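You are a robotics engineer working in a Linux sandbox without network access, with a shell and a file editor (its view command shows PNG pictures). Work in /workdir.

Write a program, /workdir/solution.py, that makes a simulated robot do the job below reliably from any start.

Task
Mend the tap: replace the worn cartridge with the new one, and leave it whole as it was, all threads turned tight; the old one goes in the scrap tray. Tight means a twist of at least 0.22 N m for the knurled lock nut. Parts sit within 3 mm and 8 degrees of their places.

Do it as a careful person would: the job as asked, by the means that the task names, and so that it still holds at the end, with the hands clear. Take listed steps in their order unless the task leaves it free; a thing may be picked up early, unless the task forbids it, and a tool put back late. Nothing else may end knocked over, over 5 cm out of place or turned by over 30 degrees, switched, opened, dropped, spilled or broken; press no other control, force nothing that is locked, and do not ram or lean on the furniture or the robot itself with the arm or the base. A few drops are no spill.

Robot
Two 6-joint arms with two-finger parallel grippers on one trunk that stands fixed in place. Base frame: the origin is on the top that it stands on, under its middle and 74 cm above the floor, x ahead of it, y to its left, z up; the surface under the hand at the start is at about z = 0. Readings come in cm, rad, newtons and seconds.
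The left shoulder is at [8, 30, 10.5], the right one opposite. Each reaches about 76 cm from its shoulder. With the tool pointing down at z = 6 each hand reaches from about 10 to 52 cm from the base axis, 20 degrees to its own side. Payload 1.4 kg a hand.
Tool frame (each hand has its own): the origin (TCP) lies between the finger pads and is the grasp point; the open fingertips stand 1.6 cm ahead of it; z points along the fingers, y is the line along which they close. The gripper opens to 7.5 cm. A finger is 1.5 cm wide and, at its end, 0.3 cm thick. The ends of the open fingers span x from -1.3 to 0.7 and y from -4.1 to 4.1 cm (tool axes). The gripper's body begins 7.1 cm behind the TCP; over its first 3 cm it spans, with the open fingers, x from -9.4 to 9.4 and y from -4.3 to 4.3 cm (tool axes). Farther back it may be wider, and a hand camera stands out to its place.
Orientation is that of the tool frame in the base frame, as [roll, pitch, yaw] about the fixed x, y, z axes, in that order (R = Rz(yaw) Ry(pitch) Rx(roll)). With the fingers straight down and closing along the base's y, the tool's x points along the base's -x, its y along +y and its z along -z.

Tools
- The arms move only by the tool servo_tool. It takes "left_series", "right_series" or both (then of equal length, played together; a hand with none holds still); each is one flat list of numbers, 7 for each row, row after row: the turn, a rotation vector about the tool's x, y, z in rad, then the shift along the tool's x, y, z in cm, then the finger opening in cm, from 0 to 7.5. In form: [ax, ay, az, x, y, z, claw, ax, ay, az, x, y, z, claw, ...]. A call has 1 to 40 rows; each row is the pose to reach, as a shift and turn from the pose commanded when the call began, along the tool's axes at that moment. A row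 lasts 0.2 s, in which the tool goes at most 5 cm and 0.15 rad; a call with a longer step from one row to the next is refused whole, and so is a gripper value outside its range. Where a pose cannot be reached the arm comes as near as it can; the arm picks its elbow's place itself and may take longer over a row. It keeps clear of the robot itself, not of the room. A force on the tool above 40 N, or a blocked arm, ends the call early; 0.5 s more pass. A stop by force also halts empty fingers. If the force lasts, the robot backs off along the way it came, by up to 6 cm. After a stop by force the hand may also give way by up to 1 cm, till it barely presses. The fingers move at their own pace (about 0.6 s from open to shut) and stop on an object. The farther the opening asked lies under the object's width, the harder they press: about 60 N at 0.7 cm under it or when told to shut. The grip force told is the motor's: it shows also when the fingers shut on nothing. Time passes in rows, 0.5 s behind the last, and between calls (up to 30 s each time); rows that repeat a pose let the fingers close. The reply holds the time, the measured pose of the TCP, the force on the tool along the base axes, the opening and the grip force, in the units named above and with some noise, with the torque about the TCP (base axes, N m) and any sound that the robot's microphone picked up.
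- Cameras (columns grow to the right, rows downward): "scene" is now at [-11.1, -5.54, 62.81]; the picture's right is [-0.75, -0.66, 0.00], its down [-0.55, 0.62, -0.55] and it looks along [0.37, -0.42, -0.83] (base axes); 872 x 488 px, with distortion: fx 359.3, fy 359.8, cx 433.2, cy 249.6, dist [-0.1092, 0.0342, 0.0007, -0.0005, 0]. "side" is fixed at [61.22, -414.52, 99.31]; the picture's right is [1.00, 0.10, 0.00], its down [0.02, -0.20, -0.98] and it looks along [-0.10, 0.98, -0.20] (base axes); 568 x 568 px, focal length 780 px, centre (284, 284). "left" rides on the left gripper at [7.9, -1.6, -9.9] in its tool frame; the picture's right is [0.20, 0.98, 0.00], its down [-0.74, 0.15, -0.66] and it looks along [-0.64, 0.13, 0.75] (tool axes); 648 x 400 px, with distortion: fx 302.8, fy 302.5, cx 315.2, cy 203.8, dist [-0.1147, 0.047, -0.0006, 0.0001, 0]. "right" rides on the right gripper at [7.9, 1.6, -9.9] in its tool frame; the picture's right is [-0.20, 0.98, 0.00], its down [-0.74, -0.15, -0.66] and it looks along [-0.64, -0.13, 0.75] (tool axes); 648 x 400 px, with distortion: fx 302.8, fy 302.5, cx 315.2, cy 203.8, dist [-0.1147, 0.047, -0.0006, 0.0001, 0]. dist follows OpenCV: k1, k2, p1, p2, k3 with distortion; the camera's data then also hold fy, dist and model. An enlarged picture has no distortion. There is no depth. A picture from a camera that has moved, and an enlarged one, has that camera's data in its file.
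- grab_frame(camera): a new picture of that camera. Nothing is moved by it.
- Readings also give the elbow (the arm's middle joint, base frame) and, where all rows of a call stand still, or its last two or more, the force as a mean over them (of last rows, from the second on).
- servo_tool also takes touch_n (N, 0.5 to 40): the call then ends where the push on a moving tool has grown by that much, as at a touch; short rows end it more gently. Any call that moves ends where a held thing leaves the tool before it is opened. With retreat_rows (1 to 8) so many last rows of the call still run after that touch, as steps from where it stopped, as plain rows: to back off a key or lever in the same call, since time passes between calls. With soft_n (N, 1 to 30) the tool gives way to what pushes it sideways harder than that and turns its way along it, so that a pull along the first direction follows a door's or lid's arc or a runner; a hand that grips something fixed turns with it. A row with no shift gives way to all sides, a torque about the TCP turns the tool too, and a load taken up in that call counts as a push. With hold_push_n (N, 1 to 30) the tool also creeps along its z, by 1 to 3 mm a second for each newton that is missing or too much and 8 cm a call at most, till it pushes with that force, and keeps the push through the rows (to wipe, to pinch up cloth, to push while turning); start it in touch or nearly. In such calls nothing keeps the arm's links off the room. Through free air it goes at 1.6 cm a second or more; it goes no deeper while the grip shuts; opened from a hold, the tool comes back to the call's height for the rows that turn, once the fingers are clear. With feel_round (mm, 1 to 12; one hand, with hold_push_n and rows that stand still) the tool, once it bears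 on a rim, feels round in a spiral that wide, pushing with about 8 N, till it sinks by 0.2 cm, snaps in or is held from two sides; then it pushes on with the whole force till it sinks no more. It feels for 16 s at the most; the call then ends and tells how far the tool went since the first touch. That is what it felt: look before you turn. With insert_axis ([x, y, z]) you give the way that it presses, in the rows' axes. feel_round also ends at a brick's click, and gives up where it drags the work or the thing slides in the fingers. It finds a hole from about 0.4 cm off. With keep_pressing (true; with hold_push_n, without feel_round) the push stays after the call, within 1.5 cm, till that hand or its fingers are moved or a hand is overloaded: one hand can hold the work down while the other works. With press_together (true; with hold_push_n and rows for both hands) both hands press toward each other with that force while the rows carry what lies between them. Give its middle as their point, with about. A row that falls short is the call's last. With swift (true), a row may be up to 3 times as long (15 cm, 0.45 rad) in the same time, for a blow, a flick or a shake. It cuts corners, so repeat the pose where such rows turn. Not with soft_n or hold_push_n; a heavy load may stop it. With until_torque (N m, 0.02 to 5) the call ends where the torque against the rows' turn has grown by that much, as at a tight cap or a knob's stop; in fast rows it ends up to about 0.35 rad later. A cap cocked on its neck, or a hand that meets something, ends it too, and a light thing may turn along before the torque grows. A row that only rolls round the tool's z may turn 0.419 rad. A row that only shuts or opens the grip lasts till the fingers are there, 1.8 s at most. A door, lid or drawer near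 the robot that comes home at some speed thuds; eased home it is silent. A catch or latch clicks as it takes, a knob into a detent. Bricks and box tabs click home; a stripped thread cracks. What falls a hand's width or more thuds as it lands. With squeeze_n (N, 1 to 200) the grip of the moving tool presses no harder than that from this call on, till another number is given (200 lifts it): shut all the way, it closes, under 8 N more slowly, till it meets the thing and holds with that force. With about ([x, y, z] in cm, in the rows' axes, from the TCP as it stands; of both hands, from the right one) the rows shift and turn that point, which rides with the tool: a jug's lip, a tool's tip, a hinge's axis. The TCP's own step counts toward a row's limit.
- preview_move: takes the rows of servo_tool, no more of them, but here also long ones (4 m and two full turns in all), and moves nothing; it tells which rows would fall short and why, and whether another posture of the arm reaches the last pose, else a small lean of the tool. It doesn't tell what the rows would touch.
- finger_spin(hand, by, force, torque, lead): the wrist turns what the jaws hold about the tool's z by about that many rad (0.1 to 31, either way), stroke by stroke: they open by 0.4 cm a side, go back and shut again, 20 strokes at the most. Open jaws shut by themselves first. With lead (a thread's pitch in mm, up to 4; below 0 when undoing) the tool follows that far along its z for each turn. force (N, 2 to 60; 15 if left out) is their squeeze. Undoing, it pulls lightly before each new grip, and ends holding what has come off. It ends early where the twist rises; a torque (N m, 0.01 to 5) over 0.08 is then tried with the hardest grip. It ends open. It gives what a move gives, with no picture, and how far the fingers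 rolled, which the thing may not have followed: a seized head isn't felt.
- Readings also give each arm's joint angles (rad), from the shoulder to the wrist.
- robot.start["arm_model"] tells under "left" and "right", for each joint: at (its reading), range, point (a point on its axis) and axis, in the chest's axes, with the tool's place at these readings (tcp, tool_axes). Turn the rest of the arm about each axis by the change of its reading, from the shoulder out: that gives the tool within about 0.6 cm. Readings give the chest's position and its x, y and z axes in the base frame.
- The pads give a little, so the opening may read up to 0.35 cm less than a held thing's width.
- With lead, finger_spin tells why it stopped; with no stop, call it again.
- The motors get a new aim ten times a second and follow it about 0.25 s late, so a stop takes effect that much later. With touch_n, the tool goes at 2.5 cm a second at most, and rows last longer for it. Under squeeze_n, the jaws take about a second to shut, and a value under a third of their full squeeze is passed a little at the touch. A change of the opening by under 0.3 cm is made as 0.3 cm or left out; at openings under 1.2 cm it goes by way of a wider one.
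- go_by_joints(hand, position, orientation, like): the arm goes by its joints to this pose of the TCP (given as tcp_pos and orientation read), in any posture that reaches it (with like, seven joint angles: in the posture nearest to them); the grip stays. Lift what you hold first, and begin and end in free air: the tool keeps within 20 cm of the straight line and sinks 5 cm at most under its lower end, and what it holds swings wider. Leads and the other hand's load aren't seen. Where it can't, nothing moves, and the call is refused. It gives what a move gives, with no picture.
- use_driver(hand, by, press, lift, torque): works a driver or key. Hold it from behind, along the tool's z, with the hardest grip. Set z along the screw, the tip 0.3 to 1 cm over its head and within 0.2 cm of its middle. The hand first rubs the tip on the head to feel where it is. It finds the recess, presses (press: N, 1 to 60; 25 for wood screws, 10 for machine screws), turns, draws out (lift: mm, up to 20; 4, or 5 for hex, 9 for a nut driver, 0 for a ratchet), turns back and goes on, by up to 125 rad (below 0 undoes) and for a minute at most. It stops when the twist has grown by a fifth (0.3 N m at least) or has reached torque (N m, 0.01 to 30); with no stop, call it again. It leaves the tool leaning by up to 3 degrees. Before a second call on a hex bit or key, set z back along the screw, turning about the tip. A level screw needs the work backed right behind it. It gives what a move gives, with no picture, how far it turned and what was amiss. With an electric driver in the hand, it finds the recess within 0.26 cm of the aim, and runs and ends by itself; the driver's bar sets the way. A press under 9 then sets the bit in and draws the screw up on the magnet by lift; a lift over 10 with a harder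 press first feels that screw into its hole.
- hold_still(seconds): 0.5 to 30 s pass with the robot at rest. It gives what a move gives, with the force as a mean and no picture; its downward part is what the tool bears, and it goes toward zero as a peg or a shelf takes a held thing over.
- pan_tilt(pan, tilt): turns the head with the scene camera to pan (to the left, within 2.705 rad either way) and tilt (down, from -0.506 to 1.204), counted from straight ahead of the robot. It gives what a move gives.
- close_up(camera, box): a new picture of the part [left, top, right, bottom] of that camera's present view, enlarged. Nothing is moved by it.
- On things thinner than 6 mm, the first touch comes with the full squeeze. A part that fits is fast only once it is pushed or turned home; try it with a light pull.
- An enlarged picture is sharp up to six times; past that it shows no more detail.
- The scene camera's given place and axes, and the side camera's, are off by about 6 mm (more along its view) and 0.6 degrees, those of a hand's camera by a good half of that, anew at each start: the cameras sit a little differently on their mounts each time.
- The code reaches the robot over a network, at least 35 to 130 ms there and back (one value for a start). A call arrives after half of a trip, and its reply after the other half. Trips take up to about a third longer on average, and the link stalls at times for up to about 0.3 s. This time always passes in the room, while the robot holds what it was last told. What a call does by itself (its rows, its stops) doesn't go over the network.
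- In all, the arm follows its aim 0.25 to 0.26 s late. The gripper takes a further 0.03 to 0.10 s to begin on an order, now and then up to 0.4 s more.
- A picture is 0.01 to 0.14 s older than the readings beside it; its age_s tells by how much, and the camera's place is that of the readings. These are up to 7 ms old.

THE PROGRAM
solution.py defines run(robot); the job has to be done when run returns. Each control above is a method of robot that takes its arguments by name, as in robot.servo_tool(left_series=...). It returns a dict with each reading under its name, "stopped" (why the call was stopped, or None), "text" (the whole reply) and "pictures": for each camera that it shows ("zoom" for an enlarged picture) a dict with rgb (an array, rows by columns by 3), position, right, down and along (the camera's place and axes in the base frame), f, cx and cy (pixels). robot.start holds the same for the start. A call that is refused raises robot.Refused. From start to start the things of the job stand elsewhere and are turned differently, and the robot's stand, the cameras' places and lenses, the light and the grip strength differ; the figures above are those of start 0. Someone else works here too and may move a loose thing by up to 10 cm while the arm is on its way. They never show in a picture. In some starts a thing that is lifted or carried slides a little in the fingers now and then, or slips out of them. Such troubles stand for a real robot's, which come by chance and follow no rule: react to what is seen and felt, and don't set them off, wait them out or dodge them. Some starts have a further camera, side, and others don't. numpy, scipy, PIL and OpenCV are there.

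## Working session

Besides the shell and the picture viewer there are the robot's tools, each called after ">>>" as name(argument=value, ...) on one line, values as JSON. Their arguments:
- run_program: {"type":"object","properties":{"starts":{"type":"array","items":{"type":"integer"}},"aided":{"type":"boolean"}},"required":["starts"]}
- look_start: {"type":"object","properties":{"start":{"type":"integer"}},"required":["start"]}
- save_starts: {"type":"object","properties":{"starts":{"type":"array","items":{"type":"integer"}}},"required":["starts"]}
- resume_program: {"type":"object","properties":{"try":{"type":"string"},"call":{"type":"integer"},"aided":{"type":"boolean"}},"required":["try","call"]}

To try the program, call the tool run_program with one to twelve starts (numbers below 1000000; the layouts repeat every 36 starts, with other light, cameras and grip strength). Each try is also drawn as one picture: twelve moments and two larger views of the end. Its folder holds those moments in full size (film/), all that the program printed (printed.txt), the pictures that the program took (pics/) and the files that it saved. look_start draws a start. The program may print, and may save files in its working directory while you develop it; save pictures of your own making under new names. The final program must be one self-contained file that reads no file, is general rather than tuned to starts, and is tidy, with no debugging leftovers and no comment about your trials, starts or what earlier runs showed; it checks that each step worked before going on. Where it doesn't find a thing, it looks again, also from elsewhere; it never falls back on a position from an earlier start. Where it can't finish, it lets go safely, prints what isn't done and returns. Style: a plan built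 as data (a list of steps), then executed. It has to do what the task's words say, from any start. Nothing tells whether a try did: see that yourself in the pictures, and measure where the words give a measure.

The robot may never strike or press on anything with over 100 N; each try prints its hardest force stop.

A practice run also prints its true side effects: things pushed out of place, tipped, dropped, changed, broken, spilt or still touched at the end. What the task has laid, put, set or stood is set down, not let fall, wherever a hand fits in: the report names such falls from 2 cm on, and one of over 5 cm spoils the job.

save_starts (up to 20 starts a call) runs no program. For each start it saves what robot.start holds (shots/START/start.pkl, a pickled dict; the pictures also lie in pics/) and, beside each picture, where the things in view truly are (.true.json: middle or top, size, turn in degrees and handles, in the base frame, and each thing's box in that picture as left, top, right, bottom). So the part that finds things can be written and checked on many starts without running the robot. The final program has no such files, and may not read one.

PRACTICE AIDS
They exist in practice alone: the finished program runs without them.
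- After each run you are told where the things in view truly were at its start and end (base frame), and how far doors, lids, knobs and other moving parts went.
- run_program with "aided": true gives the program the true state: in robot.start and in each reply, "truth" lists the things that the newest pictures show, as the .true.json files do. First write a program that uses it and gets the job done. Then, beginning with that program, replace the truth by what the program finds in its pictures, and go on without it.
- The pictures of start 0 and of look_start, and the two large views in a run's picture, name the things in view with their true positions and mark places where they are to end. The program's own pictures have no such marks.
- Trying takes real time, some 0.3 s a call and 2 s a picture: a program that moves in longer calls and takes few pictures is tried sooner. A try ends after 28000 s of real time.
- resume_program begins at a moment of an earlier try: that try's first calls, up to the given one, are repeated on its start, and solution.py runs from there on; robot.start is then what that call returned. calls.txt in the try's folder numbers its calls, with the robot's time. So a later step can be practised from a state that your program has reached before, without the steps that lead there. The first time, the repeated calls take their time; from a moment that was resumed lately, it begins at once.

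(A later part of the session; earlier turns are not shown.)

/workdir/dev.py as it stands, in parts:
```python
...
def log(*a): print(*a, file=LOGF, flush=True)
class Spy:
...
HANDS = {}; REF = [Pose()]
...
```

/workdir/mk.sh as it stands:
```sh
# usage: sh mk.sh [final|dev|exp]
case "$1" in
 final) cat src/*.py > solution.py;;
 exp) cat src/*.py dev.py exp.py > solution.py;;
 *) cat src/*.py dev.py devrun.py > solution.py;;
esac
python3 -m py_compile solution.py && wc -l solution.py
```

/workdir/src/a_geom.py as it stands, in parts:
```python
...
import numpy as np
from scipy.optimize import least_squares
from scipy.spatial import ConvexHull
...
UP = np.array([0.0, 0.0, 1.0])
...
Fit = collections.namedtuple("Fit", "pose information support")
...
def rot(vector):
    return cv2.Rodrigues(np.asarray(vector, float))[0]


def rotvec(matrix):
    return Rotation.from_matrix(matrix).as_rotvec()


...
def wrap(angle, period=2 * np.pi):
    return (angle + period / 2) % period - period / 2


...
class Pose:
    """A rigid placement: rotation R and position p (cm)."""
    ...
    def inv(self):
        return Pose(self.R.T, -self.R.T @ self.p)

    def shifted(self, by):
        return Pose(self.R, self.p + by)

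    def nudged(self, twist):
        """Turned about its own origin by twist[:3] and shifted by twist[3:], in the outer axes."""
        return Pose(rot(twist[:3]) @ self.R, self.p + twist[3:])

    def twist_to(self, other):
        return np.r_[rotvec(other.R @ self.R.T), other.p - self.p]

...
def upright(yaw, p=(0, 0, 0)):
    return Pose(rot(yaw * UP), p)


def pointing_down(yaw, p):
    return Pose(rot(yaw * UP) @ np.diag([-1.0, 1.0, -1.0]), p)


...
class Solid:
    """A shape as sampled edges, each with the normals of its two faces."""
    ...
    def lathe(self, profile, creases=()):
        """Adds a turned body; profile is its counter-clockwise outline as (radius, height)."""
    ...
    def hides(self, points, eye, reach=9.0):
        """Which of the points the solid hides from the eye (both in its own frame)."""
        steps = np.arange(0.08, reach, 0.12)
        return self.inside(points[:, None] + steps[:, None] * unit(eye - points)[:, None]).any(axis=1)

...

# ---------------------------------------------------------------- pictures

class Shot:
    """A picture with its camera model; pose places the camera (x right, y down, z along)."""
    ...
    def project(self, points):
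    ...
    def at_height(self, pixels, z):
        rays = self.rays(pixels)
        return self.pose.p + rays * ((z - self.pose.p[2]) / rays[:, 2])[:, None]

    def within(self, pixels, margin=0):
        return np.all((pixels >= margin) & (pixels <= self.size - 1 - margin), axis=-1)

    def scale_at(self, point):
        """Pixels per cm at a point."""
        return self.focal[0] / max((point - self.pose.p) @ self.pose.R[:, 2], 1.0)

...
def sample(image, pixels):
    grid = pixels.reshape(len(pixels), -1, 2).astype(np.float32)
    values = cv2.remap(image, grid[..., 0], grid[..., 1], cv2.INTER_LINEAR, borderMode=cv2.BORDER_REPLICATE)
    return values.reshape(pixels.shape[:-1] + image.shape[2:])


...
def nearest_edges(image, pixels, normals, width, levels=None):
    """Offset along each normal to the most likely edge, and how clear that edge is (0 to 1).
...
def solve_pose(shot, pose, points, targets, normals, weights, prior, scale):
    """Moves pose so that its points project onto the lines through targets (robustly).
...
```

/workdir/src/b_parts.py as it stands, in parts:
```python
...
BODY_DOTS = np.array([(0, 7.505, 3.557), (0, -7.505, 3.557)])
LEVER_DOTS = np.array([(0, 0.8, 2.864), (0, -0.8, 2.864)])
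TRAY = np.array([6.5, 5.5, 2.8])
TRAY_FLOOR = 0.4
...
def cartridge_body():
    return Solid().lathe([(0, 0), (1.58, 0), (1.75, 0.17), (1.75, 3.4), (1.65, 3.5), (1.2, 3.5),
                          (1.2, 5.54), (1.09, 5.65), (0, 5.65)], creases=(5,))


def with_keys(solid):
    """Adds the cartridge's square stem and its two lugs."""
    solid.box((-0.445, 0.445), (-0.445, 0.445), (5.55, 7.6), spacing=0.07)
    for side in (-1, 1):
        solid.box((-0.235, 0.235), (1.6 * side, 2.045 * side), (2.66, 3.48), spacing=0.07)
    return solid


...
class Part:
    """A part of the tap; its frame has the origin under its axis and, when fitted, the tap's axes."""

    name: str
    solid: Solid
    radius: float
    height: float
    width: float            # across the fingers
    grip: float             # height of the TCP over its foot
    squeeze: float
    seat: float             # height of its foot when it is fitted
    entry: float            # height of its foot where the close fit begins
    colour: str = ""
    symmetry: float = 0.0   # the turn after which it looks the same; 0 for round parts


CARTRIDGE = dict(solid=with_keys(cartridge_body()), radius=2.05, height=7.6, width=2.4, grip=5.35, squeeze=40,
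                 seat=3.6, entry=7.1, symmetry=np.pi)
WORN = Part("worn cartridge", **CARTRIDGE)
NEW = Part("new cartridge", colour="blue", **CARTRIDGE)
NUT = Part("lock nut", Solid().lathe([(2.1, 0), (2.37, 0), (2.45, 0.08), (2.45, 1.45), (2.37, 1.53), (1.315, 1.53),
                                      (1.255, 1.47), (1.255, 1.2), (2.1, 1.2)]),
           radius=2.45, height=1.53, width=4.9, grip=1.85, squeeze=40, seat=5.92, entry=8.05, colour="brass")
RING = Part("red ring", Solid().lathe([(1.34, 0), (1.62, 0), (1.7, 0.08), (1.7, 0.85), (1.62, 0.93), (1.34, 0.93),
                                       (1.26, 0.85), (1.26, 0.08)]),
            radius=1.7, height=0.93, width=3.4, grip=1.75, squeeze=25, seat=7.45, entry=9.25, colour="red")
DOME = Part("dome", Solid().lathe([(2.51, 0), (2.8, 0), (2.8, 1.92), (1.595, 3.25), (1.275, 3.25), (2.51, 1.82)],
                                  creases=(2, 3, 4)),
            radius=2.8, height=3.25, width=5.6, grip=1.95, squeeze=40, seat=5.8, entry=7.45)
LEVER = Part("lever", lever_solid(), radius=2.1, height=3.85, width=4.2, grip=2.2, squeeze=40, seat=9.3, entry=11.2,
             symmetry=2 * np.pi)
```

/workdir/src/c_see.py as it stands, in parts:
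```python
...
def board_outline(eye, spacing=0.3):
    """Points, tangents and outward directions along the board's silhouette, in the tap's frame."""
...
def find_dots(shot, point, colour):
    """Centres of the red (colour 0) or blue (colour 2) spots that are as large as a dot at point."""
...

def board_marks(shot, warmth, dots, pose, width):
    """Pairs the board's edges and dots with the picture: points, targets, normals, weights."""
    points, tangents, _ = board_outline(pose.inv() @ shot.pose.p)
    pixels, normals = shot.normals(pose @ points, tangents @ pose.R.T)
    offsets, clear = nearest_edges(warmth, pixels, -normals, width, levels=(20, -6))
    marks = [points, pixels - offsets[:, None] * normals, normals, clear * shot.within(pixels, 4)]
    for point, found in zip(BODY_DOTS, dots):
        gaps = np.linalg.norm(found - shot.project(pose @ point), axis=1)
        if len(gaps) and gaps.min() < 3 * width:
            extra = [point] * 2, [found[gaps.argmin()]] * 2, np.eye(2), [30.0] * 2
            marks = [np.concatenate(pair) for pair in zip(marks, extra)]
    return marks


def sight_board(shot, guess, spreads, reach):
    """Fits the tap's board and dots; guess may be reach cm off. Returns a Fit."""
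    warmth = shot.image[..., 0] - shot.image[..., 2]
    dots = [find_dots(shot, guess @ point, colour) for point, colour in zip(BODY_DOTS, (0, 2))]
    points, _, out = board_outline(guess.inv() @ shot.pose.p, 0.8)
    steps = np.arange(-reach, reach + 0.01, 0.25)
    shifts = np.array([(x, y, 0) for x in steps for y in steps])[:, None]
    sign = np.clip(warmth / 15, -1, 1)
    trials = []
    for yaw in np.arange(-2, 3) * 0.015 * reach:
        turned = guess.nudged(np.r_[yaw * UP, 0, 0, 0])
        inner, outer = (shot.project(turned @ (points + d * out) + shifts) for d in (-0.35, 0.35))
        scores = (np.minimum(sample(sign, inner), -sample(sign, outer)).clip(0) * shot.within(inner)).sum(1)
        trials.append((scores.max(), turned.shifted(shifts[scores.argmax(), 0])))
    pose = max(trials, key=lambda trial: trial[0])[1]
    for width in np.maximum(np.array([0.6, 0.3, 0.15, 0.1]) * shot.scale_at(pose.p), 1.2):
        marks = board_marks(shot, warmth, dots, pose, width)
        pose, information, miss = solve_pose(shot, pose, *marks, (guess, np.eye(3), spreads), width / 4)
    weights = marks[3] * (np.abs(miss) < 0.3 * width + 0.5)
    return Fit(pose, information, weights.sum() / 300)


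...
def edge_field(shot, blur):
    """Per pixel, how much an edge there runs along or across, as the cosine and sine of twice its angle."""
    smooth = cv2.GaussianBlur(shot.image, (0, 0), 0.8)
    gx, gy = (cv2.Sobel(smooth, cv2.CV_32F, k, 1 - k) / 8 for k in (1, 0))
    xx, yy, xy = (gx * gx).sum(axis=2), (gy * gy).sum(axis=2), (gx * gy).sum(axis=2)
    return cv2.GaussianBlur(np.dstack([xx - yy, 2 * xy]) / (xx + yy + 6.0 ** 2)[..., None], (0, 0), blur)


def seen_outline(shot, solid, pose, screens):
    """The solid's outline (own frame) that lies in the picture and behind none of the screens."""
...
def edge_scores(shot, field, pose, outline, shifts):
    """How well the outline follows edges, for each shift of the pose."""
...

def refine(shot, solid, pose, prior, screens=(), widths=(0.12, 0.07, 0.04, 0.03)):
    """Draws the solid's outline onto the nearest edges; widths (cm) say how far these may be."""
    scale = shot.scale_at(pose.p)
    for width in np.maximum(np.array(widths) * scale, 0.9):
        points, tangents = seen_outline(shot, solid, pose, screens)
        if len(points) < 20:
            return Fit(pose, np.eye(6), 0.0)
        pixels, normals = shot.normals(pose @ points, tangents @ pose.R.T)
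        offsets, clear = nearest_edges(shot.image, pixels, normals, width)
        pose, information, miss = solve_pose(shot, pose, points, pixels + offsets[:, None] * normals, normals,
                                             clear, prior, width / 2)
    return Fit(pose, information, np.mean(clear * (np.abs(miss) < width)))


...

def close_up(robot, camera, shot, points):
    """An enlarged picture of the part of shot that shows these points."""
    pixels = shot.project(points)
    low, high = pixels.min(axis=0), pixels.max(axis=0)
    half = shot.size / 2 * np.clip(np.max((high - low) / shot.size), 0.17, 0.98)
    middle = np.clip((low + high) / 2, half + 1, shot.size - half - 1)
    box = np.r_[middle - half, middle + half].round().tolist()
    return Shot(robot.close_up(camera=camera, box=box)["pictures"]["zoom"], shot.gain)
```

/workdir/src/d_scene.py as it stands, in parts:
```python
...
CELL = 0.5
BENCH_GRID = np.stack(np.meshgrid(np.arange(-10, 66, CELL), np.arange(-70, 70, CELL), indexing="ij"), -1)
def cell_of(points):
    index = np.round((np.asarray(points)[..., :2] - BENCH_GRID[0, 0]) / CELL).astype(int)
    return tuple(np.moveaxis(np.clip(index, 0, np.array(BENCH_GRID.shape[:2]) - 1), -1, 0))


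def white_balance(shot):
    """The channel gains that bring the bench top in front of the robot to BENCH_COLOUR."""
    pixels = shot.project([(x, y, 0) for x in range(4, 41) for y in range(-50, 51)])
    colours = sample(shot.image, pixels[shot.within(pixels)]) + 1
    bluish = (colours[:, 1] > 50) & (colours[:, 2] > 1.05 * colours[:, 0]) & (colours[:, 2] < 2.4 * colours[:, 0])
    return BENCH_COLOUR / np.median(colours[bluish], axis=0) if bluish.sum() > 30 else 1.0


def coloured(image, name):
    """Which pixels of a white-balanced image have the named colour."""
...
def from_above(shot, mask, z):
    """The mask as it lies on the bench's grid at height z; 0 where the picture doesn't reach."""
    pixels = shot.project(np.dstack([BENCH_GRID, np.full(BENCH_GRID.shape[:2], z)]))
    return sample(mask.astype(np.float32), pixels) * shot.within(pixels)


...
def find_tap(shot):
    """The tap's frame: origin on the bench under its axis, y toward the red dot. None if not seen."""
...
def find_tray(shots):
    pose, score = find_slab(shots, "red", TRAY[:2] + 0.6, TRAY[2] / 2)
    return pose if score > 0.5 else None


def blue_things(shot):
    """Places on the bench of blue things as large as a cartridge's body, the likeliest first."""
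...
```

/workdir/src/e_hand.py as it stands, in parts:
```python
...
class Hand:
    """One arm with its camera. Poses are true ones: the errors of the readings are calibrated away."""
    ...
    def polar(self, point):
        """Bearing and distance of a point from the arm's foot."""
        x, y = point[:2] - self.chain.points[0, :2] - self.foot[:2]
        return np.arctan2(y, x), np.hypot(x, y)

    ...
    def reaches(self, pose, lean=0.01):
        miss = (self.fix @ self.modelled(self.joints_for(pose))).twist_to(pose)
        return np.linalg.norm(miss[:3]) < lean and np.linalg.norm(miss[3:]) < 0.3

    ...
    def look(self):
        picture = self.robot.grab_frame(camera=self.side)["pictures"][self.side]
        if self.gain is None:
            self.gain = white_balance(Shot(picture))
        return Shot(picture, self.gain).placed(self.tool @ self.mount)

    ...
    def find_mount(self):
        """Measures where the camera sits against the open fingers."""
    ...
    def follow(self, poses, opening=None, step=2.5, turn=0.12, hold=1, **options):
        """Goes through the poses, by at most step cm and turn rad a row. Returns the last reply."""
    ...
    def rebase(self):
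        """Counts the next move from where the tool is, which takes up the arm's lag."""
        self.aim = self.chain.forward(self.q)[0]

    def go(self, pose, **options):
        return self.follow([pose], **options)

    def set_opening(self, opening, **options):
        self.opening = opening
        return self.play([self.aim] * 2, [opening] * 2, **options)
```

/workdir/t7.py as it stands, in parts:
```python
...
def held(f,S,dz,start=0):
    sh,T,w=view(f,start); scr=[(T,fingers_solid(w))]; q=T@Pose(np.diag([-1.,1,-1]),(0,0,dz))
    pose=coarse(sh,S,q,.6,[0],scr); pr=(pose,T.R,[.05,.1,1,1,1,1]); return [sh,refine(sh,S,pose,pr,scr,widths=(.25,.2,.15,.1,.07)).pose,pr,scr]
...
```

```bash
cd /workdir; python3 - <<'E'
s=open('src/c_see.py').read()
a=s.index('def board_marks'); b=s.index('def sight_board')
s=s[:a]+'''def with_dots(marks, shot, pose, points, dots, reach):
    """Adds to marks (points, targets, normals, weights) the dots that lie within reach pixels of their points."""
    for point, found in zip(points, dots):
        gaps = np.linalg.norm(found - shot.project(pose @ point), axis=1)
        if len(gaps) and gaps.min() < reach:
            extra = [point] * 2, [found[gaps.argmin()]] * 2, np.eye(2), [30.0] * 2
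            marks = [np.concatenate(pair) for pair in zip(marks, extra)]
    return marks


def board_marks(shot, warmth, pose, width):
    """Pairs the board's outline with the edges between wood and bench."""
    points, tangents, _ = board_outline(pose.inv() @ shot.pose.p)
    pixels, normals = shot.normals(pose @ points, tangents @ pose.R.T)
    offsets, clear = nearest_edges(warmth, pixels, -normals, width, levels=(20, -6))
    return points, pixels - offsets[:, None] * normals, normals, clear * shot.within(pixels, 4)


'''+s[b:]
s=s.replace("marks = board_marks(shot, warmth, dots, pose, width)","marks = with_dots(board_marks(shot, warmth, pose, width), shot, pose, BODY_DOTS, dots, 3 * width)")
a=s.index('def refine'); b=s.index('def close_up')
s=s[:a]+'''def best_shift(shot, solid, pose, screens, axes, reach, step):
    """The pose, shifted along two axes by up to reach, at which the outline follows edges best."""
    steps = np.arange(-reach, reach + 1e-6, step)
    shifts = np.array([(a, b) for a in steps for b in steps]) @ axes
    field = edge_field(shot, max(0.6 * step * shot.scale_at(pose.p), 0.6))
    outline = [rows[::2] for rows in seen_outline(shot, solid, pose, screens)]
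    return pose.shifted(shifts[edge_scores(shot, field, pose, outline, shifts).argmax()])


def refine(shot, part, pose, prior, screens, widths, solid=None):
    """Draws the part's outline onto the nearest edges; widths (cm) say how far these may be."""
    dots = [find_dots(shot, pose @ point, colour) for point, colour in zip(part.dots, (0, 2))]
    for width in np.maximum(np.array(widths) * shot.scale_at(pose.p), 0.9):
        points, tangents = seen_outline(shot, solid or part.solid, pose, screens)
        if len(points) < 20:
            return Fit(pose, np.eye(6), 0.0)
        pixels, normals = shot.normals(pose @ points, tangents @ pose.R.T)
        offsets, clear = nearest_edges(shot.image, pixels, normals, width)
        marks = points, pixels + offsets[:, None] * normals, normals, clear
        marks = with_dots(marks, shot, pose, part.dots, dots, 5 * width)
        pose, information, miss = solve_pose(shot, pose, *marks, prior, width / 2)
    return Fit(pose, information, np.average(np.minimum(marks[3], 1) * (np.abs(miss) < width),
                                             weights=np.maximum(marks[3] / 3, 1)))


def likely_turns(shot, pose, screens):
    """The cartridge's pose, turned about its axis to where the edges of lugs and stem show best."""
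    field = edge_field(shot, max(0.025 * shot.scale_at(pose.p), 0.6))
    turned = [pose @ upright(yaw) for yaw in np.radians(np.arange(-90, 90, 3))]
    outlines = [seen_outline(shot, CARTRIDGE_KEYS, p, screens + [(pose, CARTRIDGE_BODY)]) for p in turned]
    scores = np.array([edge_scores(shot, field, p, outline, np.zeros((1, 3)))[0] * len(outline[0])
                       for p, outline in zip(turned, outlines)])
    peaks = np.flatnonzero((scores >= np.roll(scores, 1)) & (scores >= np.roll(scores, -1)))
    return [turned[i] for i in peaks[np.argsort(-scores[peaks])][:4]]


def fit_part(shot, part, guess, axes, spreads, screens, reach=0.6):
    """Fits a part near guess; spreads say how far it may turn about and shift along the axes."""
    solid = CARTRIDGE_BODY if part.keyed else part.solid
    loosest = axes.T[np.argsort(spreads[3:])[1:]]
    pose = best_shift(shot, solid, guess, screens, loosest, reach, reach / 8)
    fit = refine(shot, part, pose, (guess, axes, spreads), screens, (0.2, 0.12, 0.07, 0.04, 0.03), solid)
    if not part.keyed or fit.support < 0.3:
        return fit
    fits = [refine(shot, part, pose, (pose, axes, spreads), screens, (0.05, 0.03, 0.025))
            for pose in likely_turns(shot, fit.pose, screens)]
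    return max(fits, key=lambda fit: fit.support)


'''+s[b:]
open('src/c_see.py','w').write(s)
s=open('src/b_parts.py').read()
s=s.replace('''    symmetry: float = 0.0   # the turn after which it looks the same; 0 for round parts
''','''    keyed: bool = False
    dots: tuple = ()
''').replace("LEVER_DOTS = np.array([(0, 0.8, 2.864), (0, -0.8, 2.864)])\n","").replace("entry=7.1, symmetry=np.pi","entry=7.1, keyed=True").replace("symmetry=2 * np.pi)","dots=((0, 0.8, 2.864), (0, -0.8, 2.864)))")
s=s.replace("CARTRIDGE = dict(","CARTRIDGE_BODY, CARTRIDGE_KEYS = cartridge_body(), with_keys(Solid())\nTAP_BODY = Solid().lathe([(0, 0), (2.8, 0), (2.8, 5.8), (2.1, 5.8), (2.1, 7.1), (1.7, 7.1), (1.7, 3.5), (0, 3.5)])\nCARTRIDGE = dict(")
open('src/b_parts.py','w').write(s)
E
cat >> src/d_scene.py <<'E'


def share_of(shot, part, pose, colour):
    """How much of the part's silhouette has the colour."""
    mask = np.zeros(shot.image.shape[:2], np.uint8)
    cv2.fillConvexPoly(mask, cv2.convexHull(shot.project(pose @ part.solid.edges[:, :3]).astype(np.int32)), 1)
    return coloured(shot.image[mask > 0], colour).mean() if mask.any() else 0.0


def right_colour(shot, part, pose):
    if part.colour:
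        return share_of(shot, part, pose, part.colour) > 0.25
    return max(share_of(shot, part, pose, colour) for colour in ("red", "blue")) < 0.25


def lever_guesses(shot, around):
    """Poses of the lever, standing on the bench, that would explain a red and a blue dot."""
    height = LEVER.dots[0][2]
    red, blue = (find_dots(shot, around + height * UP, colour) for colour in (0, 2))
    if not (len(red) and len(blue)):
        return []
    return [upright(np.arctan2(b[0] - r[0], r[1] - b[1]), (r + b) / 2 - height * UP)
            for r in shot.at_height(red, height) for b in shot.at_height(blue, height)
            if abs(np.linalg.norm(r - b) - 1.6) < 0.35]


def standing_guesses(shot, part, around, reach, screens):
    """Poses near a point of the bench at which the part may be standing, the likeliest first."""
    if part.dots:
        return sorted(lever_guesses(shot, around), key=lambda pose: np.linalg.norm(pose.p - around))[:3]
    field = edge_field(shot, 1.3)
    shifts = np.array([(x, y, 0) for x in np.arange(-1.5, 1.5, 0.15) for y in np.arange(-1.5, 1.5, 0.15)])
    tiles = np.arange(-round(reach / 3), round(reach / 3) + 1) * 3
    found = []
    for tile in (upright(0, around + (x, y, 0)) for x in tiles for y in tiles):
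        if shot.within(shot.project(tile.p + part.height / 2 * UP), 5):
            outline = [rows[::3] for rows in seen_outline(shot, CARTRIDGE_BODY if part.keyed else part.solid, tile, screens)]
            scores = edge_scores(shot, field, tile, outline, shifts) * min(1.0, len(outline[0]) / 25)
            pose = tile.shifted(shifts[scores.argmax()])
            if scores.max() > 0.12 and right_colour(shot, part, pose):
                found.append((scores.max(), pose))
    return [pose for _, pose in sorted(found, key=lambda f: -f[0])[:3]]


# ---------------------------------------------------------------- keeping clear

Block = collections.namedtuple("Block", "place half top")


def blocks_of(part, pose):
    blocks = [Block(upright(pose.yaw, pose.p), (part.radius, part.radius), pose.p[2] + part.height)]
    if part is LEVER:
        blocks.append(Block(upright(pose.yaw, pose @ (-5, 0, 0)), (4.3, 1.0), pose.p[2] + part.height))
    return blocks


def gaps(points, blocks):
    """For each block and point: the level distance from the block and the height over its top."""
    beside = [np.linalg.norm(np.maximum(np.abs((b.place.inv() @ points)[..., :2]) - b.half, 0), axis=-1) for b in blocks]
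    return np.array(beside), np.array([points[..., 2] - b.top for b in blocks])


def clearance(points, blocks):
    """The least distance of a set of points (the last but one axis) from the blocks."""
    beside, above = gaps(points, blocks)
    return np.hypot(beside, np.maximum(above, 0)).min(axis=(0, -1))


def hand_points(opening):
    """Points on the underside of the gripper, in the tool's frame."""
    finger = [(0.6, 0.3, 1.6), (-0.5, 0.3, 1.6), (-1.7, 0.5, 0.3), (0.6, 0.7, -0.7), (-4.1, 1.3, -2.5), (0.6, 1.6, -3),
              (-2, 1.6, -3), (0.6, 2.5, -5.4), (-3, 2.5, -5.4), (-6, 2.2, -5.4), (0.6, 0, -3), (-3, 0, -3)]
    fingers = [(x, side * (y + opening / 2), z) for x, y, z in finger for side in (-1, 1)]
    return np.array(fingers + [(x, y, -7.1) for x in np.linspace(-9.4, 9.4, 7) for y in np.linspace(-5.5, 5.5, 5)])


def part_points(part):
    """Points on the underside of a part, in its own frame."""
    rim = [part.radius * rot(a * UP)[0] for a in np.arange(8) * np.pi / 4]
    return np.array(rim + [(x, y, 2) for x in (-4, -6.5, -9.2) for y in (-1, 1) if part is LEVER])
E
cat > src/f_job.py <<'E'


# ---------------------------------------------------------------- the job

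THREAD_PITCH = 0.15
THREAD_LENGTH = 0.48
TIGHT = 0.45
CARRY_HEIGHT = 8.6


class Trouble(Exception):
    """A step didn't work; it may be tried again."""


class Job:
    """What is known of the bench, and the steps of the repair."""

    def __init__(self, robot):
        self.robot = robot
        self.hands = {side: Hand(robot, side) for side in ("left", "right")}
        self.homes = {hand: hand.tool for hand in self.hands.values()}
        self.hand = self.tap = self.tray = self.scene_gain = None
        self.fitted = [WORN, NUT, RING, DOME, LEVER]
        self.loose = {}
        self.held = self.in_hand = None
        self.bare = np.zeros(BENCH_GRID.shape[:2], bool)
        self.low = self.bare.copy()
        self.nut_rise = 0.0

    # Knowing the bench

    def scene(self):
        picture = self.robot.grab_frame(camera="scene")["pictures"]["scene"]
        if self.scene_gain is None:
            self.scene_gain = white_balance(Shot(picture))
        return Shot(picture, self.scene_gain)

    def survey(self):
        """Finds the tap, calibrates the nearer hand on it, and maps the bench."""
        for pan in (0.0, -0.6, 0.6):
            self.robot.pan_tilt(pan=pan, tilt=1.05)
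            first = self.scene()
            self.tap = find_tap(first)
            if self.tap:
                break
        else:
            raise Trouble("the tap isn't to be seen")
        self.use(min(self.hands.values(), key=lambda hand: hand.polar(self.tap.p)[1]))
        shots = [first, self.scene()]
        self.tray = find_tray(shots)
        self.spot_cartridge(shots[::-1])
        for shot in shots:
            self.bare |= from_above(shot, coloured(shot.image, "bench"), 0) > 0.5
        ground = np.dstack([BENCH_GRID, np.zeros(self.bare.shape)])
        for height in np.arange(0, 14, 1.5):
            beside, above = gaps(ground + (first.pose.p - ground) * height / first.pose.p[2], self.blocks())
            self.low |= ((beside < 2) & (above < 1.5)).any(axis=0)

    def spot_cartridge(self, shots):
        """Looks for the new cartridge in pictures of the scene camera."""
        for shot in shots:
            for place in blue_things(shot):
                neck = sample(shot.image, shot.project(place + np.linspace(4, 7.5, 8)[:, None] * UP))
                body = shot.project(place + 1.7 * UP + np.outer((-3.2, 3.2), shot.pose.R[:, 0]))
                if neck[:, 0].max() > 135 and not coloured(sample(shot.image, body), "blue").any():
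                    self.loose[NEW] = upright(0, place)
                    return True
        return False

    def blocks(self, but=None):
        """The known things on the bench, as upright blocks."""
        tap = self.tap
        blocks = [Block(tap, (4.6, 12.4), 1.0), Block(tap, (2.0, 9.2), 3.8), Block(tap, (2.8, 2.8), 7.1),
                  Block(tap @ upright(0, (-4, 0, 0)), (3.0, 1.3), 4.5)]
        if self.tray:
            blocks.append(Block(self.tray, (6.8, 6.5), TRAY[2]))
        placed = {part: self.seat_of(part) for part in self.fitted} | self.loose
        return blocks + [block for part, pose in placed.items() if part is not but for block in blocks_of(part, pose)]

    def robot_blocks(self):
        """The idle hand and the arms' feet."""
        feet = [Block(upright(0, (*hand.chain.points[0, :2], 0)), (5, 5), 40) for hand in self.hands.values()]
        return feet + [Block(upright(hand.tool.yaw, hand.tool.p), (10, 7), 40)
                       for hand in self.hands.values() if hand is not self.hand]

    def seat_of(self, part):
        return self.tap.shifted((part.seat + self.nut_rise * (part is NUT)) * UP)

    # Moving about

    def use(self, hand):
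        """Makes this the working hand; the first time, it is calibrated on the tap."""
        if self.hand not in (None, hand):
            self.withdraw()
        self.hand = hand
        if len(hand.views) >= 3:
            return
        yaw, bearing = self.view_yaw(), hand.polar(self.tap.p)[0]
        behind = 4.5 * rot(yaw * UP)[:, 0]
        for turn, offset in ((yaw, behind), (bearing + 0.8, behind / 2), (bearing - 0.8, behind / 2), (yaw, -behind / 2)):
            self.travel(pointing_down(turn, self.tap.p + offset + 16.5 * UP), margin=1.2)
            if hand.mount_seen or hand.find_mount():
                hand.sight_tap(self.tap, 1.5 if hand.views else 4.5)
            if len(hand.views) >= 3:
                return
        raise Trouble("the hand's camera doesn't find the tap")

    def view_yaw(self):
        """The tool's yaw at which its camera sees the tap's board broadside."""
        bearing = self.hand.polar(self.tap.p)[0]
        return bearing + 0.9 * wrap(self.tap.yaw - bearing, np.pi)

    def load_points(self):
        points = hand_points(self.hand.width)
        return np.vstack([points, self.in_hand @ part_points(self.held)]) if self.held else points

    def travel(self, goal, margin=0.8, opening=None):
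        """Goes to goal in an arc round the arm's foot, above everything on the way."""
        hand, start = self.hand, self.hand.tool
        ends = []
        for pose in (start, goal):
            bearing, distance = hand.polar(pose.p)
            lean = rotvec(pose.R @ pointing_down(pose.yaw, pose.p).R.T)
            ends.append(np.r_[bearing, distance, wrap(pose.yaw - bearing), lean])
        foot = start.p[:2] - ends[0][1] * rot(ends[0][0] * UP)[:2, 0]
        way = np.linalg.norm(goal.p[:2] - start.p[:2]) + 9 * abs(ends[1][2] - ends[0][2])
        points, path, heights = self.load_points(), [], []
        for bearing, distance, swivel, *lean in np.linspace(*ends, int(way / 1.2) + 2):
            pose = pointing_down(bearing + swivel, (*(foot + distance * rot(bearing * UP)[:2, 0]), 0))
            path.append(pose.nudged(np.r_[lean, 0, 0, 0]))
            beside, above = gaps(path[-1] @ points, self.blocks())
            floor = CARRY_HEIGHT - (path[-1] @ points)[:, 2].min() if way > 3 else min(start.p[2], goal.p[2])
            heights.append(max(floor, margin - above[beside < 1.6].min(initial=99)))
        heights = np.maximum(heights, np.linspace(start.p[2], goal.p[2], len(path)))
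        heights = maximum_filter1d(heights, 3)
        heights = np.minimum(np.maximum.accumulate(heights), np.maximum.accumulate(heights[::-1])[::-1])
        self.check(hand.follow([pose.shifted(z * UP) for pose, z in zip(path, heights)] + [goal], opening, turn=0.14))

    def move(self, goal, **options):
        """A straight move. Returns whether a touch or a torque ended it early."""
        return self.check(self.hand.go(goal, **options))

    def check(self, reply):
        if self.held and not self.grips(self.held):
            lost, self.held = self.held, None
            self.loose[lost] = upright(0, self.hand.tool.p * [1, 1, 0])
            raise Trouble(f"the {lost.name} slipped out of the fingers")
        return bool(reply["stopped"])

    def settle(self, goal, within=0.06):
        """Corrects the arm's lag till the tool is this near to goal."""
        for _ in range(3):
            miss = self.hand.tool.twist_to(goal)
            if np.linalg.norm(miss[3:]) < within and np.linalg.norm(miss[:3]) < within / 5:
                return
            self.hand.rebase()
            self.move(goal)

    def rise(self, by, **options):
        self.move(self.hand.tool.shifted(by * UP), **options)

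    def sight(self):
        shot = self.hand.sight_tap(self.tap) or self.hand.sight_tap(self.tap, 3)
        if shot is None:
            raise Trouble("the hand's camera has lost the tap")
        return shot

    # Gripping

    @staticmethod
    def grasp_at(part, pose, yaw):
        return pointing_down(yaw, pose @ (part.grip * UP))

    @staticmethod
    def opening_for(part):
        return min(part.width + 2.0, 7.5)

    def grips(self, part):
        return -0.55 < self.hand.width - part.width < 0.3

    def shut_on(self, part, squeeze=None):
        self.hand.set_opening(0.0, squeeze_n=squeeze or part.squeeze)
        if not self.grips(part):
            self.hand.set_opening(self.opening_for(part))
            raise Trouble(f"the fingers missed the {part.name}")

    def hold(self, part, pose):
        self.held, self.in_hand = part, self.hand.tool.inv() @ pose
        self.loose.pop(part, None)

    def let_go(self):
        part, pose = self.held, self.hand.tool @ self.in_hand
        self.held = None
        self.hand.set_opening(self.opening_for(part))
        return pose

    def close_fit(self, shot, part, guess, axes, spreads, screens=(), reach=0.6):
        """Fits the part in a close-up of where it is thought to be."""
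        extent = np.array([(x, y, z) for x in (-1, 1) for y in (-1, 1) for z in (0, 1)])
        extent = extent * [part.radius + reach, part.radius + reach, part.height]
        zoom = self.hand.zoom(shot, guess @ np.vstack([extent] + [(-5.5, 0, 3)] * (part is LEVER)))
        return fit_part(zoom, part, guess, axes, spreads, [self.hand.fingers(), *screens], reach)

    def measure_held(self, shot=None):
        """Measures how the held part sits between the fingers."""
        hand, part = self.hand, self.held
        shot = shot or hand.look()
        tool = hand.tool
        centred = Pose(self.in_hand.R, self.in_hand.p * [1, 0, 1])
        fits = []
        for pitch in (0.0, 0.15, -0.15, 0.3, -0.3):
            pivot = Pose(rot((0, pitch, 0)), UP) @ Pose(p=-UP)
            fits.append(self.close_fit(shot, part, tool @ pivot @ centred, tool.R, [0.015, 0.1, 0.3, 0.5, 0.05, 0.5]))
            if fits[-1].support > 0.6:
                break
        fit = max(fits, key=lambda fit: fit.support)
        if fit.support < 0.4:
            raise Trouble(f"the {part.name} isn't seen in the fingers")
        self.in_hand = tool.inv() @ fit.pose

    def tool_for(self, pose, yaw):
        """The tool's pose that puts the held part at pose; of its like turns, the one nearest to yaw."""
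        tool = pose @ self.in_hand.inv()
        spare = wrap(yaw - tool.yaw)
        spare = 0.0 if self.held is LEVER else spare - wrap(spare, np.pi) if self.held.keyed else spare
        return pose @ upright(spare) @ self.in_hand.inv()

    # Taking parts off the tap

    def over_tap(self, opening):
        top = max([7.1] + [part.seat + part.height for part in self.fitted])
        self.travel(pointing_down(self.view_yaw(), self.tap.p + (top + 2.3) * UP), opening=opening)
        return self.sight()

    def on_tap(self, shot, part):
        """How the part sits against its seat, or None if it isn't seen on the tap."""
        screens = [(self.tap, TAP_BODY)] if part.keyed else [(self.seat_of(NEW), CARTRIDGE_BODY)] * (part is not LEVER)
        fit = self.close_fit(shot, part, self.seat_of(part), self.tap.R, [0.03, 0.03, 0.2, 0.15, 0.1, 0.4], screens)
        return self.tap.shifted(part.seat * UP).inv() @ fit.pose if fit.support > 0.4 else None

    def reach_down(self, part):
        """Brings the open fingers round a part on the tap."""
        self.over_tap(self.opening_for(part))
        grasp = self.grasp_at(part, self.seat_of(part), self.view_yaw())
        if self.move(grasp, step=0.5, touch_n=12):
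            self.rise(5)
            raise Trouble(f"the fingers met something on their way to the {part.name}")
        self.hand.sight_tap(self.tap)
        self.settle(grasp)
        return grasp

    def draw_off(self, part, grasp):
        """Lifts the gripped part straight up till it is clear of the tap."""
        clear = (7.1 if part.keyed else 11.2) + 0.8 - part.seat
        self.hold(part, self.seat_of(part))
        if self.move(grasp.shifted(0.9 * UP), step=0.15, hold=0) or self.move(grasp.shifted(clear * UP), step=0.5, touch_n=20):
            self.let_go()
            self.rise(clear)
            raise Trouble(f"the {part.name} doesn't come off")
        self.fitted.remove(part)
        self.measure_held()

    def take_off(self, part):
        if part in self.fitted:
            grasp = self.reach_down(part)
            self.shut_on(part)
            self.draw_off(part, grasp)

    def stroke_ends(self):
        """The lowest and the highest yaw that the wrist can hold at the nut."""
        bearing = self.hand.polar(self.tap.p)[0]
        yaws = [yaw for yaw in bearing + np.arange(-2.3, 2.3, 0.05)
                if self.hand.reaches(self.grasp_at(NUT, self.seat_of(NUT), yaw))]
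        return min(yaws) + 0.1, max(yaws) - 0.1

    def roll(self, start, end, rise=0.0, **options):
        """Turns the tool about the nut's axis, rising by rise cm on the way."""
        seat = self.seat_of(NUT)
        poses = [self.grasp_at(NUT, seat.shifted(rise * t * UP), start + t * (end - start))
                 for t in np.linspace(0, 1, int(abs(end - start) / 0.25) + 2)]
        return self.check(self.hand.follow(poses, **{"turn": 0.14, "hold": 0, **options}))

    def unscrew(self, part):
        if part not in self.fitted:
            return
        self.reach_down(part)
        low, high = self.stroke_ends()
        yaw, lead = self.view_yaw(), (high - low) / (2 * np.pi) * THREAD_PITCH
        for _ in range(12):
            self.roll(yaw, low, opening=self.opening_for(part), turn=0.25, swift=True)
            self.shut_on(part)
            rise = min(lead, THREAD_LENGTH + 0.03 - self.nut_rise)
            self.roll(low, high, rise)
            self.nut_rise, yaw = self.nut_rise + rise, high
            grasp = self.grasp_at(part, self.seat_of(part), yaw)
            if self.nut_rise > THREAD_LENGTH - 0.05 and self.comes_up(grasp):
                return self.draw_off(part, grasp)
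            self.hand.set_opening(self.opening_for(part))
        raise Trouble("the lock nut doesn't come loose")

    def comes_up(self, grasp):
        """Pulls lightly; if the gripped thing stays, the tool goes back."""
        before = self.hand.tool.p[2]
        self.move(grasp.shifted(0.7 * UP), step=0.15, touch_n=12)
        if self.hand.tool.p[2] > before + 0.4:
            return True
        self.move(grasp)
        return False

    # Putting parts down

    def free_spots(self, part):
        """Poses of the tool for standing the held part on bare bench, the best first."""
        hand = self.hand
        ground = np.c_[BENCH_GRID[::3, ::3].reshape(-1, 2), np.zeros(BENCH_GRID[::3, ::3].size // 2)]
        bearing, distance = np.transpose([hand.polar(point) for point in ground])
        room = distance_transform_edt(self.bare) * CELL
        headroom = distance_transform_edt(self.bare | self.low) * CELL
        fair = (distance > 16) & (distance < 40) & (room[cell_of(ground)] > part.radius + 2)
        ground, bearing, distance = ground[fair], bearing[fair], distance[fair]
        own, gripper = self.in_hand @ part_points(part), hand_points(self.opening_for(part))
        spots = []
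        for swivel in (0.0, -0.6, 0.6, -1.2, 1.2):
            tools = [pointing_down(yaw, point + part.grip * UP) for point, yaw in zip(ground, bearing + swivel)]
            parts, grippers = (np.array([tool @ points for tool in tools]) for points in (own, gripper))
            gap = np.min([clearance(parts, self.blocks()) - 1.5, room[cell_of(parts)].min(axis=1) - 0.5,
                          clearance(grippers, self.blocks() + self.robot_blocks()),
                          headroom[cell_of(grippers)].min(axis=1) + 1], axis=0)
            cost = (np.linalg.norm(ground - self.tap.p, axis=1) + 2 * abs(swivel) + 5 * np.maximum(3.5 - gap, 0)
                    + 1.5 * np.maximum(distance - 34, 0))
            spots += [(c, tool) for c, tool, g in zip(cost, tools, gap) if g > 1.5]
        return [tool for _, tool in sorted(spots, key=lambda spot: spot[0])]

    def spot_is_free(self, shot, point):
        """Checks the bench round a point in the hand's picture, and notes what is in the way."""
        near = np.linalg.norm(BENCH_GRID - point[:2], axis=-1) < 5.0
        ground = np.c_[BENCH_GRID[near], np.zeros(near.sum())]
        pixels, eye = shot.project(ground), shot.pose.p
        shown = shot.within(pixels, 2)
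        for place, solid in (self.hand.fingers(), (self.hand.tool @ self.in_hand, self.held.solid)):
            for side in np.vstack([np.eye(3), -np.eye(3)])[[0, 1, 3, 4]]:
                shown &= ~solid.hides(place.inv() @ (ground + 0.7 * side), place.inv() @ eye, reach=28)
        taken = shown & ~coloured(sample(shot.image, pixels), "bench")
        if taken.sum() * CELL ** 2 < 3:
            return True
        self.bare[cell_of(ground[taken])] = False
        return False

    def stand(self, place, yaw):
        """Lowers the held part onto a surface, lets go and rises. Returns where it stands."""
        part = self.held
        target = place @ upright((self.hand.tool @ self.in_hand).yaw - self.hand.tool.yaw + yaw - place.yaw)
        goal = self.tool_for(target, yaw)
        if self.move(goal.shifted(0.7 * UP), step=0.5, touch_n=12, hold=0):
            self.rise(4)
            raise Trouble(f"something is in the way of the {part.name}")
        self.move(goal.shifted(-0.5 * UP), step=0.12, touch_n=6)
        self.hand.rebase()
        pose = self.let_go()
        self.loose[part] = upright(pose.yaw, (*pose.p[:2], place.p[2]))
        self.move(pointing_down(yaw, place.p + self.hover_height(part) * UP), step=1.0)

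    @staticmethod
    def hover_height(part):
        return max(part.height + 2.8, 7.5)

    def put_aside(self, part):
        self.pick_up(part)
        for _ in range(4):
            spot = next((tool for tool in self.free_spots(part) if self.hand.reaches(tool)), None)
            if spot is None:
                break
            self.travel(spot.shifted(CARRY_HEIGHT * UP))
            shot = self.hand.look()
            if self.spot_is_free(shot, spot.p):
                self.measure_held(shot)
                self.stand(upright(0, spot.p * [1, 1, 0]), spot.yaw)
                return self.locate(part)
        raise Trouble(f"there is no room for the {part.name}")

    def discard(self, part):
        """Stands the part in the scrap tray."""
        self.pick_up(part)
        for _ in range(4):
            self.tray = self.tray or find_tray([self.scene()])
            if self.tray is None:
                raise Trouble("the scrap tray isn't to be seen")
            floor = upright(0, self.tray.p + TRAY_FLOOR * UP)
            yaw = self.best_yaw(part, floor, over=True)
            self.travel(self.grasp_at(part, floor.shifted(4.5 * UP), yaw))
            shot = self.hand.look()
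            self.tray = find_tray([shot])
            if self.tray and np.linalg.norm(self.tray.p[:2] - floor.p[:2]) < 1.8:
                self.measure_held(shot)
                return self.stand(upright(0, self.tray.p + TRAY_FLOOR * UP), yaw)
        raise Trouble("the scrap tray keeps moving")

    # Picking parts up

    def best_yaw(self, part, pose, over=False):
        """The tool's yaw for a part at pose: clear of other things, and handy for fitting it."""
        hand, bearing = self.hand, self.hand.polar(pose.p)[0]
        headroom = distance_transform_edt(self.bare | self.low) * CELL
        blocks = [b for b in self.blocks(but=part) if not (over and b.place is self.tray)] + self.robot_blocks()
        options = []
        for yaw in bearing + np.arange(-1.8, 1.81, 0.1):
            tool = self.grasp_at(part, pose, yaw)
            points = tool @ hand_points(self.opening_for(part))
            cost = 3 * max(2 - clearance(points, blocks), 0) + 3 * np.mean(headroom[cell_of(points)] < 1)
            cost += 0.15 * abs(yaw - bearing) + 0.3 * abs(wrap(yaw - hand.tool.yaw))
            fitting = wrap(self.tap.yaw + yaw - pose.yaw - self.view_yaw())
            if part is LEVER:
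                cost += 3 * abs(fitting)
            elif part is NEW:
                cost += abs(wrap(fitting, np.pi))
            if hand.reaches(tool, lean=0.06):
                options.append((cost, yaw))
        if not options:
            raise Trouble(f"the place of the {part.name} is out of reach")
        return min(options)[1]

    def find_standing(self, part, reach):
        """Looks from where the hand is for the part, within reach of its last known place."""
        shot, screens = self.hand.look(), [self.hand.fingers()]
        known = self.loose[part]
        for guess in standing_guesses(shot, part, known.p, reach, screens) if reach else [known]:
            fit = self.close_fit(shot, part, guess, np.eye(3), [0.012, 0.012, 0.3, 1, 1, 0.25], reach=0.8)
            if fit.support > 0.5 and fit.pose.tilt < 0.1 and right_colour(shot, part, fit.pose):
                self.loose[part] = upright(fit.pose.yaw, fit.pose.p)
                return True
        return False

    def locate(self, part):
        """Finds the loose part with the hand's camera, from other places too."""
        if self.find_standing(part, 0) or self.find_standing(part, 13):
            return
        known, yaw = self.loose[part].p * [1, 1, 0], self.hand.tool.yaw
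        for offset in ((-7, 0, 14), (-4, 9, 14), (-4, -9, 14), (6, 0, 14), (-14, 0, 14)):
            view = pointing_down(yaw, known + rot(yaw * UP) @ offset)
            if self.hand.reaches(view, lean=0.25):
                self.travel(view, opening=7.5)
                if self.find_standing(part, 20):
                    return
        raise Trouble(f"the {part.name} isn't to be found")

    def pick_up(self, part):
        if self.held is part:
            return
        if part not in self.loose and not self.spot_cartridge([self.scene()]):
            raise Trouble(f"the {part.name} isn't to be seen")
        grasp = None
        for _ in range(5):
            pose = self.loose[part]
            goal = self.grasp_at(part, pose, self.best_yaw(part, pose))
            if grasp and np.linalg.norm(grasp.twist_to(goal) * ([4] * 3 + [1] * 3)) < 1.5:
                break
            grasp = goal
            self.travel(pointing_down(grasp.yaw, grasp.p * [1, 1, 0] + self.hover_height(part) * UP),
                        opening=self.opening_for(part))
            self.locate(part)
            grasp = self.grasp_at(part, upright(0, self.hand.tool.p * [1, 1, 0]), self.hand.tool.yaw)
        else:
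            raise Trouble(f"the {part.name} keeps moving")
        self.move(goal.shifted((self.hand.tool.p[2] - goal.p[2]) * UP), opening=self.opening_for(part), hold=0)
        blocked = self.move(goal, step=0.5, touch_n=10)
        if (blocked and self.hand.tool.p[2] > goal.p[2] + 0.3) or not self.find_standing(part, 0):
            self.rise(self.hover_height(part) - part.grip)
            raise Trouble(f"the {part.name} isn't between the fingers")
        self.settle(self.grasp_at(part, self.loose[part], goal.yaw), within=0.1)
        self.shut_on(part)
        self.hold(part, self.loose[part])
        self.rise(1.5, step=0.5)
        self.measure_held()

    # Fitting parts

    def line_up(self, height, within):
        """Holds the part on the tap's axis with its foot at this height. Returns the tool's pose."""
        self.measure_held(self.sight())
        goal = self.tool_for(self.tap.shifted(height * UP), self.view_yaw())
        self.settle(goal, within)
        return goal

    def lower_on(self, part, rest):
        """Brings the part over the tap and lowers it till its foot is at the height rest."""
        self.pick_up(part)
        top = (7.1 if part.keyed else 11.2) + 0.6
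        self.travel(self.tool_for(self.tap.shifted(top * UP), self.view_yaw()))
        for _ in range(4):
            if part.entry < top - 1:
                goal = self.line_up(top, 0.25)
                self.move(goal.shifted((part.entry + 0.4 - top) * UP), step=0.4, touch_n=12)
            goal = self.line_up(part.entry + 0.3, 0.05)
            self.move(goal.shifted((rest - 0.3 - part.entry - 0.3) * UP), step=0.15, touch_n=14)
            if (self.hand.tool @ self.in_hand).p[2] < rest + 0.25:
                return goal.shifted((part.seat - part.entry - 0.3) * UP)
            self.move(goal.shifted((top - part.entry - 0.3) * UP), step=0.5)
        raise Trouble(f"the {part.name} doesn't go on")

    def leave_fitted(self, part):
        """Lets go, rises and checks that the part sits in its place."""
        self.hand.rebase()
        if self.held:
            self.let_go()
            self.fitted.append(part)
        self.move(pointing_down(self.hand.tool.yaw, self.tap.p + max(part.seat + part.height + 2.3, 13.5) * UP), step=0.8)
        seen = self.on_tap(self.over_tap(7.5), part)
        if seen is None or np.linalg.norm(seen.p) > 0.2 or seen.tilt > 0.08:
            raise Trouble(f"the {part.name} doesn't sit right")

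    def put_on(self, part):
        self.lower_on(part, part.seat)
        self.leave_fitted(part)

    def snap_on(self, part):
        home = self.lower_on(part, part.seat + 0.2)
        self.move(home.shifted(-1.0 * UP), step=0.1, touch_n=18)
        self.leave_fitted(part)

    def screw_on(self, part):
        self.nut_rise = THREAD_LENGTH
        self.lower_on(part, part.seat + THREAD_LENGTH)
        self.hand.rebase()
        self.let_go()
        self.fitted.append(part)
        low, high = self.stroke_ends()
        yaw, lead = self.hand.tool.yaw, (high - low) / (2 * np.pi) * THREAD_PITCH
        for _ in range(12):
            self.roll(yaw, high, opening=self.opening_for(part), turn=0.25, swift=True)
            self.shut_on(part, 15)
            drop = min(lead, self.nut_rise)
            stopped = self.roll(high, low, -drop - 0.15, until_torque=0.25)
            yaw = high + wrap(self.hand.tool.yaw - (high + low) / 2) - (high - low) / 2
            self.nut_rise -= drop * (high - yaw) / (high - low)
            self.hand.rebase()
            self.hand.set_opening(self.opening_for(part))
            if stopped:
                break
        self.nut_rise = 0.0
        self.roll(yaw, self.view_yaw(), turn=0.25, swift=True)
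        self.sight()
        self.settle(self.grasp_at(part, self.seat_of(part), self.view_yaw()))
        self.shut_on(part, 60)
        self.roll(self.view_yaw(), self.view_yaw() - 0.6, turn=0.015, until_torque=TIGHT)
        self.leave_fitted(part)

    def withdraw(self):
        self.travel(self.homes[self.hand], opening=7.5)


PLAN = [
    ("find the tap", Job.survey),
    ("pull off the lever", Job.take_off, LEVER),
    ("put the lever aside", Job.put_aside, LEVER),
    ("pull off the dome", Job.take_off, DOME),
    ("put the dome aside", Job.put_aside, DOME),
    ("lift off the red ring", Job.take_off, RING),
    ("put the red ring aside", Job.put_aside, RING),
    ("unscrew the lock nut", Job.unscrew, NUT),
    ("put the lock nut aside", Job.put_aside, NUT),
    ("draw out the worn cartridge", Job.take_off, WORN),
    ("put the worn cartridge in the scrap tray", Job.discard, WORN),
    ("put in the new cartridge", Job.put_on, NEW),
    ("screw the lock nut tight", Job.screw_on, NUT),
    ("put on the red ring", Job.put_on, RING),
    ("press on the dome", Job.snap_on, DOME),
    ("press on the lever", Job.snap_on, LEVER),
    ("take the hand away", Job.withdraw),
]
E
sed -i 's/^from scipy.optimize/from scipy.ndimage import distance_transform_edt, maximum_filter1d\nfrom scipy.optimize/' src/a_geom.py
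cat > devrun.py <<'E'
import traceback
THUMBS = []
_fit_part = fit_part
def fit_part(shot, part, guess, axes, spreads, screens, reach=0.6):
    t = time.process_time(); fit = _fit_part(shot, part, guess, axes, spreads, screens, reach); n = SPY[0].n
    d = guess.twist_to(fit.pose); H = JOB[0].hand; loc = H.tool.inv() @ fit.pose; w = REF[0].inv() @ fit.pose
    log(f"   fit#{n} {part.name} sup {fit.support:.2f} tap", w.p, f"yaw {np.degrees(w.yaw):.1f} tilt {np.degrees(w.tilt):.1f} | tool", loc.p, np.degrees(loc.R[:2, 2]).round(1), f"moved {np.linalg.norm(d[3:]):.2f} cpu {time.process_time() - t:.1f}")
    im = np.clip(255 * (shot.image[:, :, ::-1] / 255) ** .8, 0, 255).astype(np.uint8)
    for u in shot.project(fit.pose @ seen_outline(shot, part.solid, fit.pose, screens)[0]): cv2.circle(im, (int(u[0] * 16), int(u[1] * 16)), 18, (0, 255, 0), -1, cv2.LINE_AA, 4)
    cv2.imwrite(f"fit_{n:03d}.jpg", im)
    pickle.dump((shot.image.round().clip(0, 65000).astype(np.uint16), {k: v for k, v in vars(shot).items() if k not in ("image", "pose")}, (shot.pose.R, shot.pose.p), part.name, (guess.R, guess.p), axes, spreads, (H.tool.R, H.tool.p), H.width, (REF[0].R, REF[0].p), len(screens), reach), open(f"fit_{n:03d}.pkl", "wb"))
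    return fit
_sight = Hand.sight_tap
def sight_tap(self, tap, reach=1.0):
    REF[0] = tap; before = self.tool; s = _sight(self, tap, reach); d = before.twist_to(self.tool)
    log(f"   see#{SPY[0].n}", s is not None, np.degrees(d[:3]), d[3:], *(("dq", np.degrees(self.offsets), self.foot, self.mount.p) if len(self.views) < 4 else ()))
    return s
Hand.sight_tap = sight_tap
SPY = [None]; JOB = [None]
def run(robot):
    robot = SPY[0] = Spy(robot); job = JOB[0] = Job(robot); HANDS.update(job.hands); t0 = time.time()
    try:
        for what, action, *args in PLAN:
            for attempt in range(3):
                log("==", what, attempt, f"real {time.time() - t0:.0f}")
                try: action(job, *args); break
                except Trouble as e: log("!! TROUBLE", e); print("trouble:", what, e)
            else: print("GAVE UP", what); return
            for t in robot.truth:
                if "centre" in t and args and args[0].name.split()[-1] in t["name"] and "carton" not in t["name"]: log("   TRUTH", t["name"], t["centre"], t["yaw"], t.get("tilt"), t.get("foot_top_z"))
    except Exception:
        log(traceback.format_exc()); print(traceback.format_exc()[-700:])
E
sh mk.sh dev
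```

```text
1521 solution.py
```

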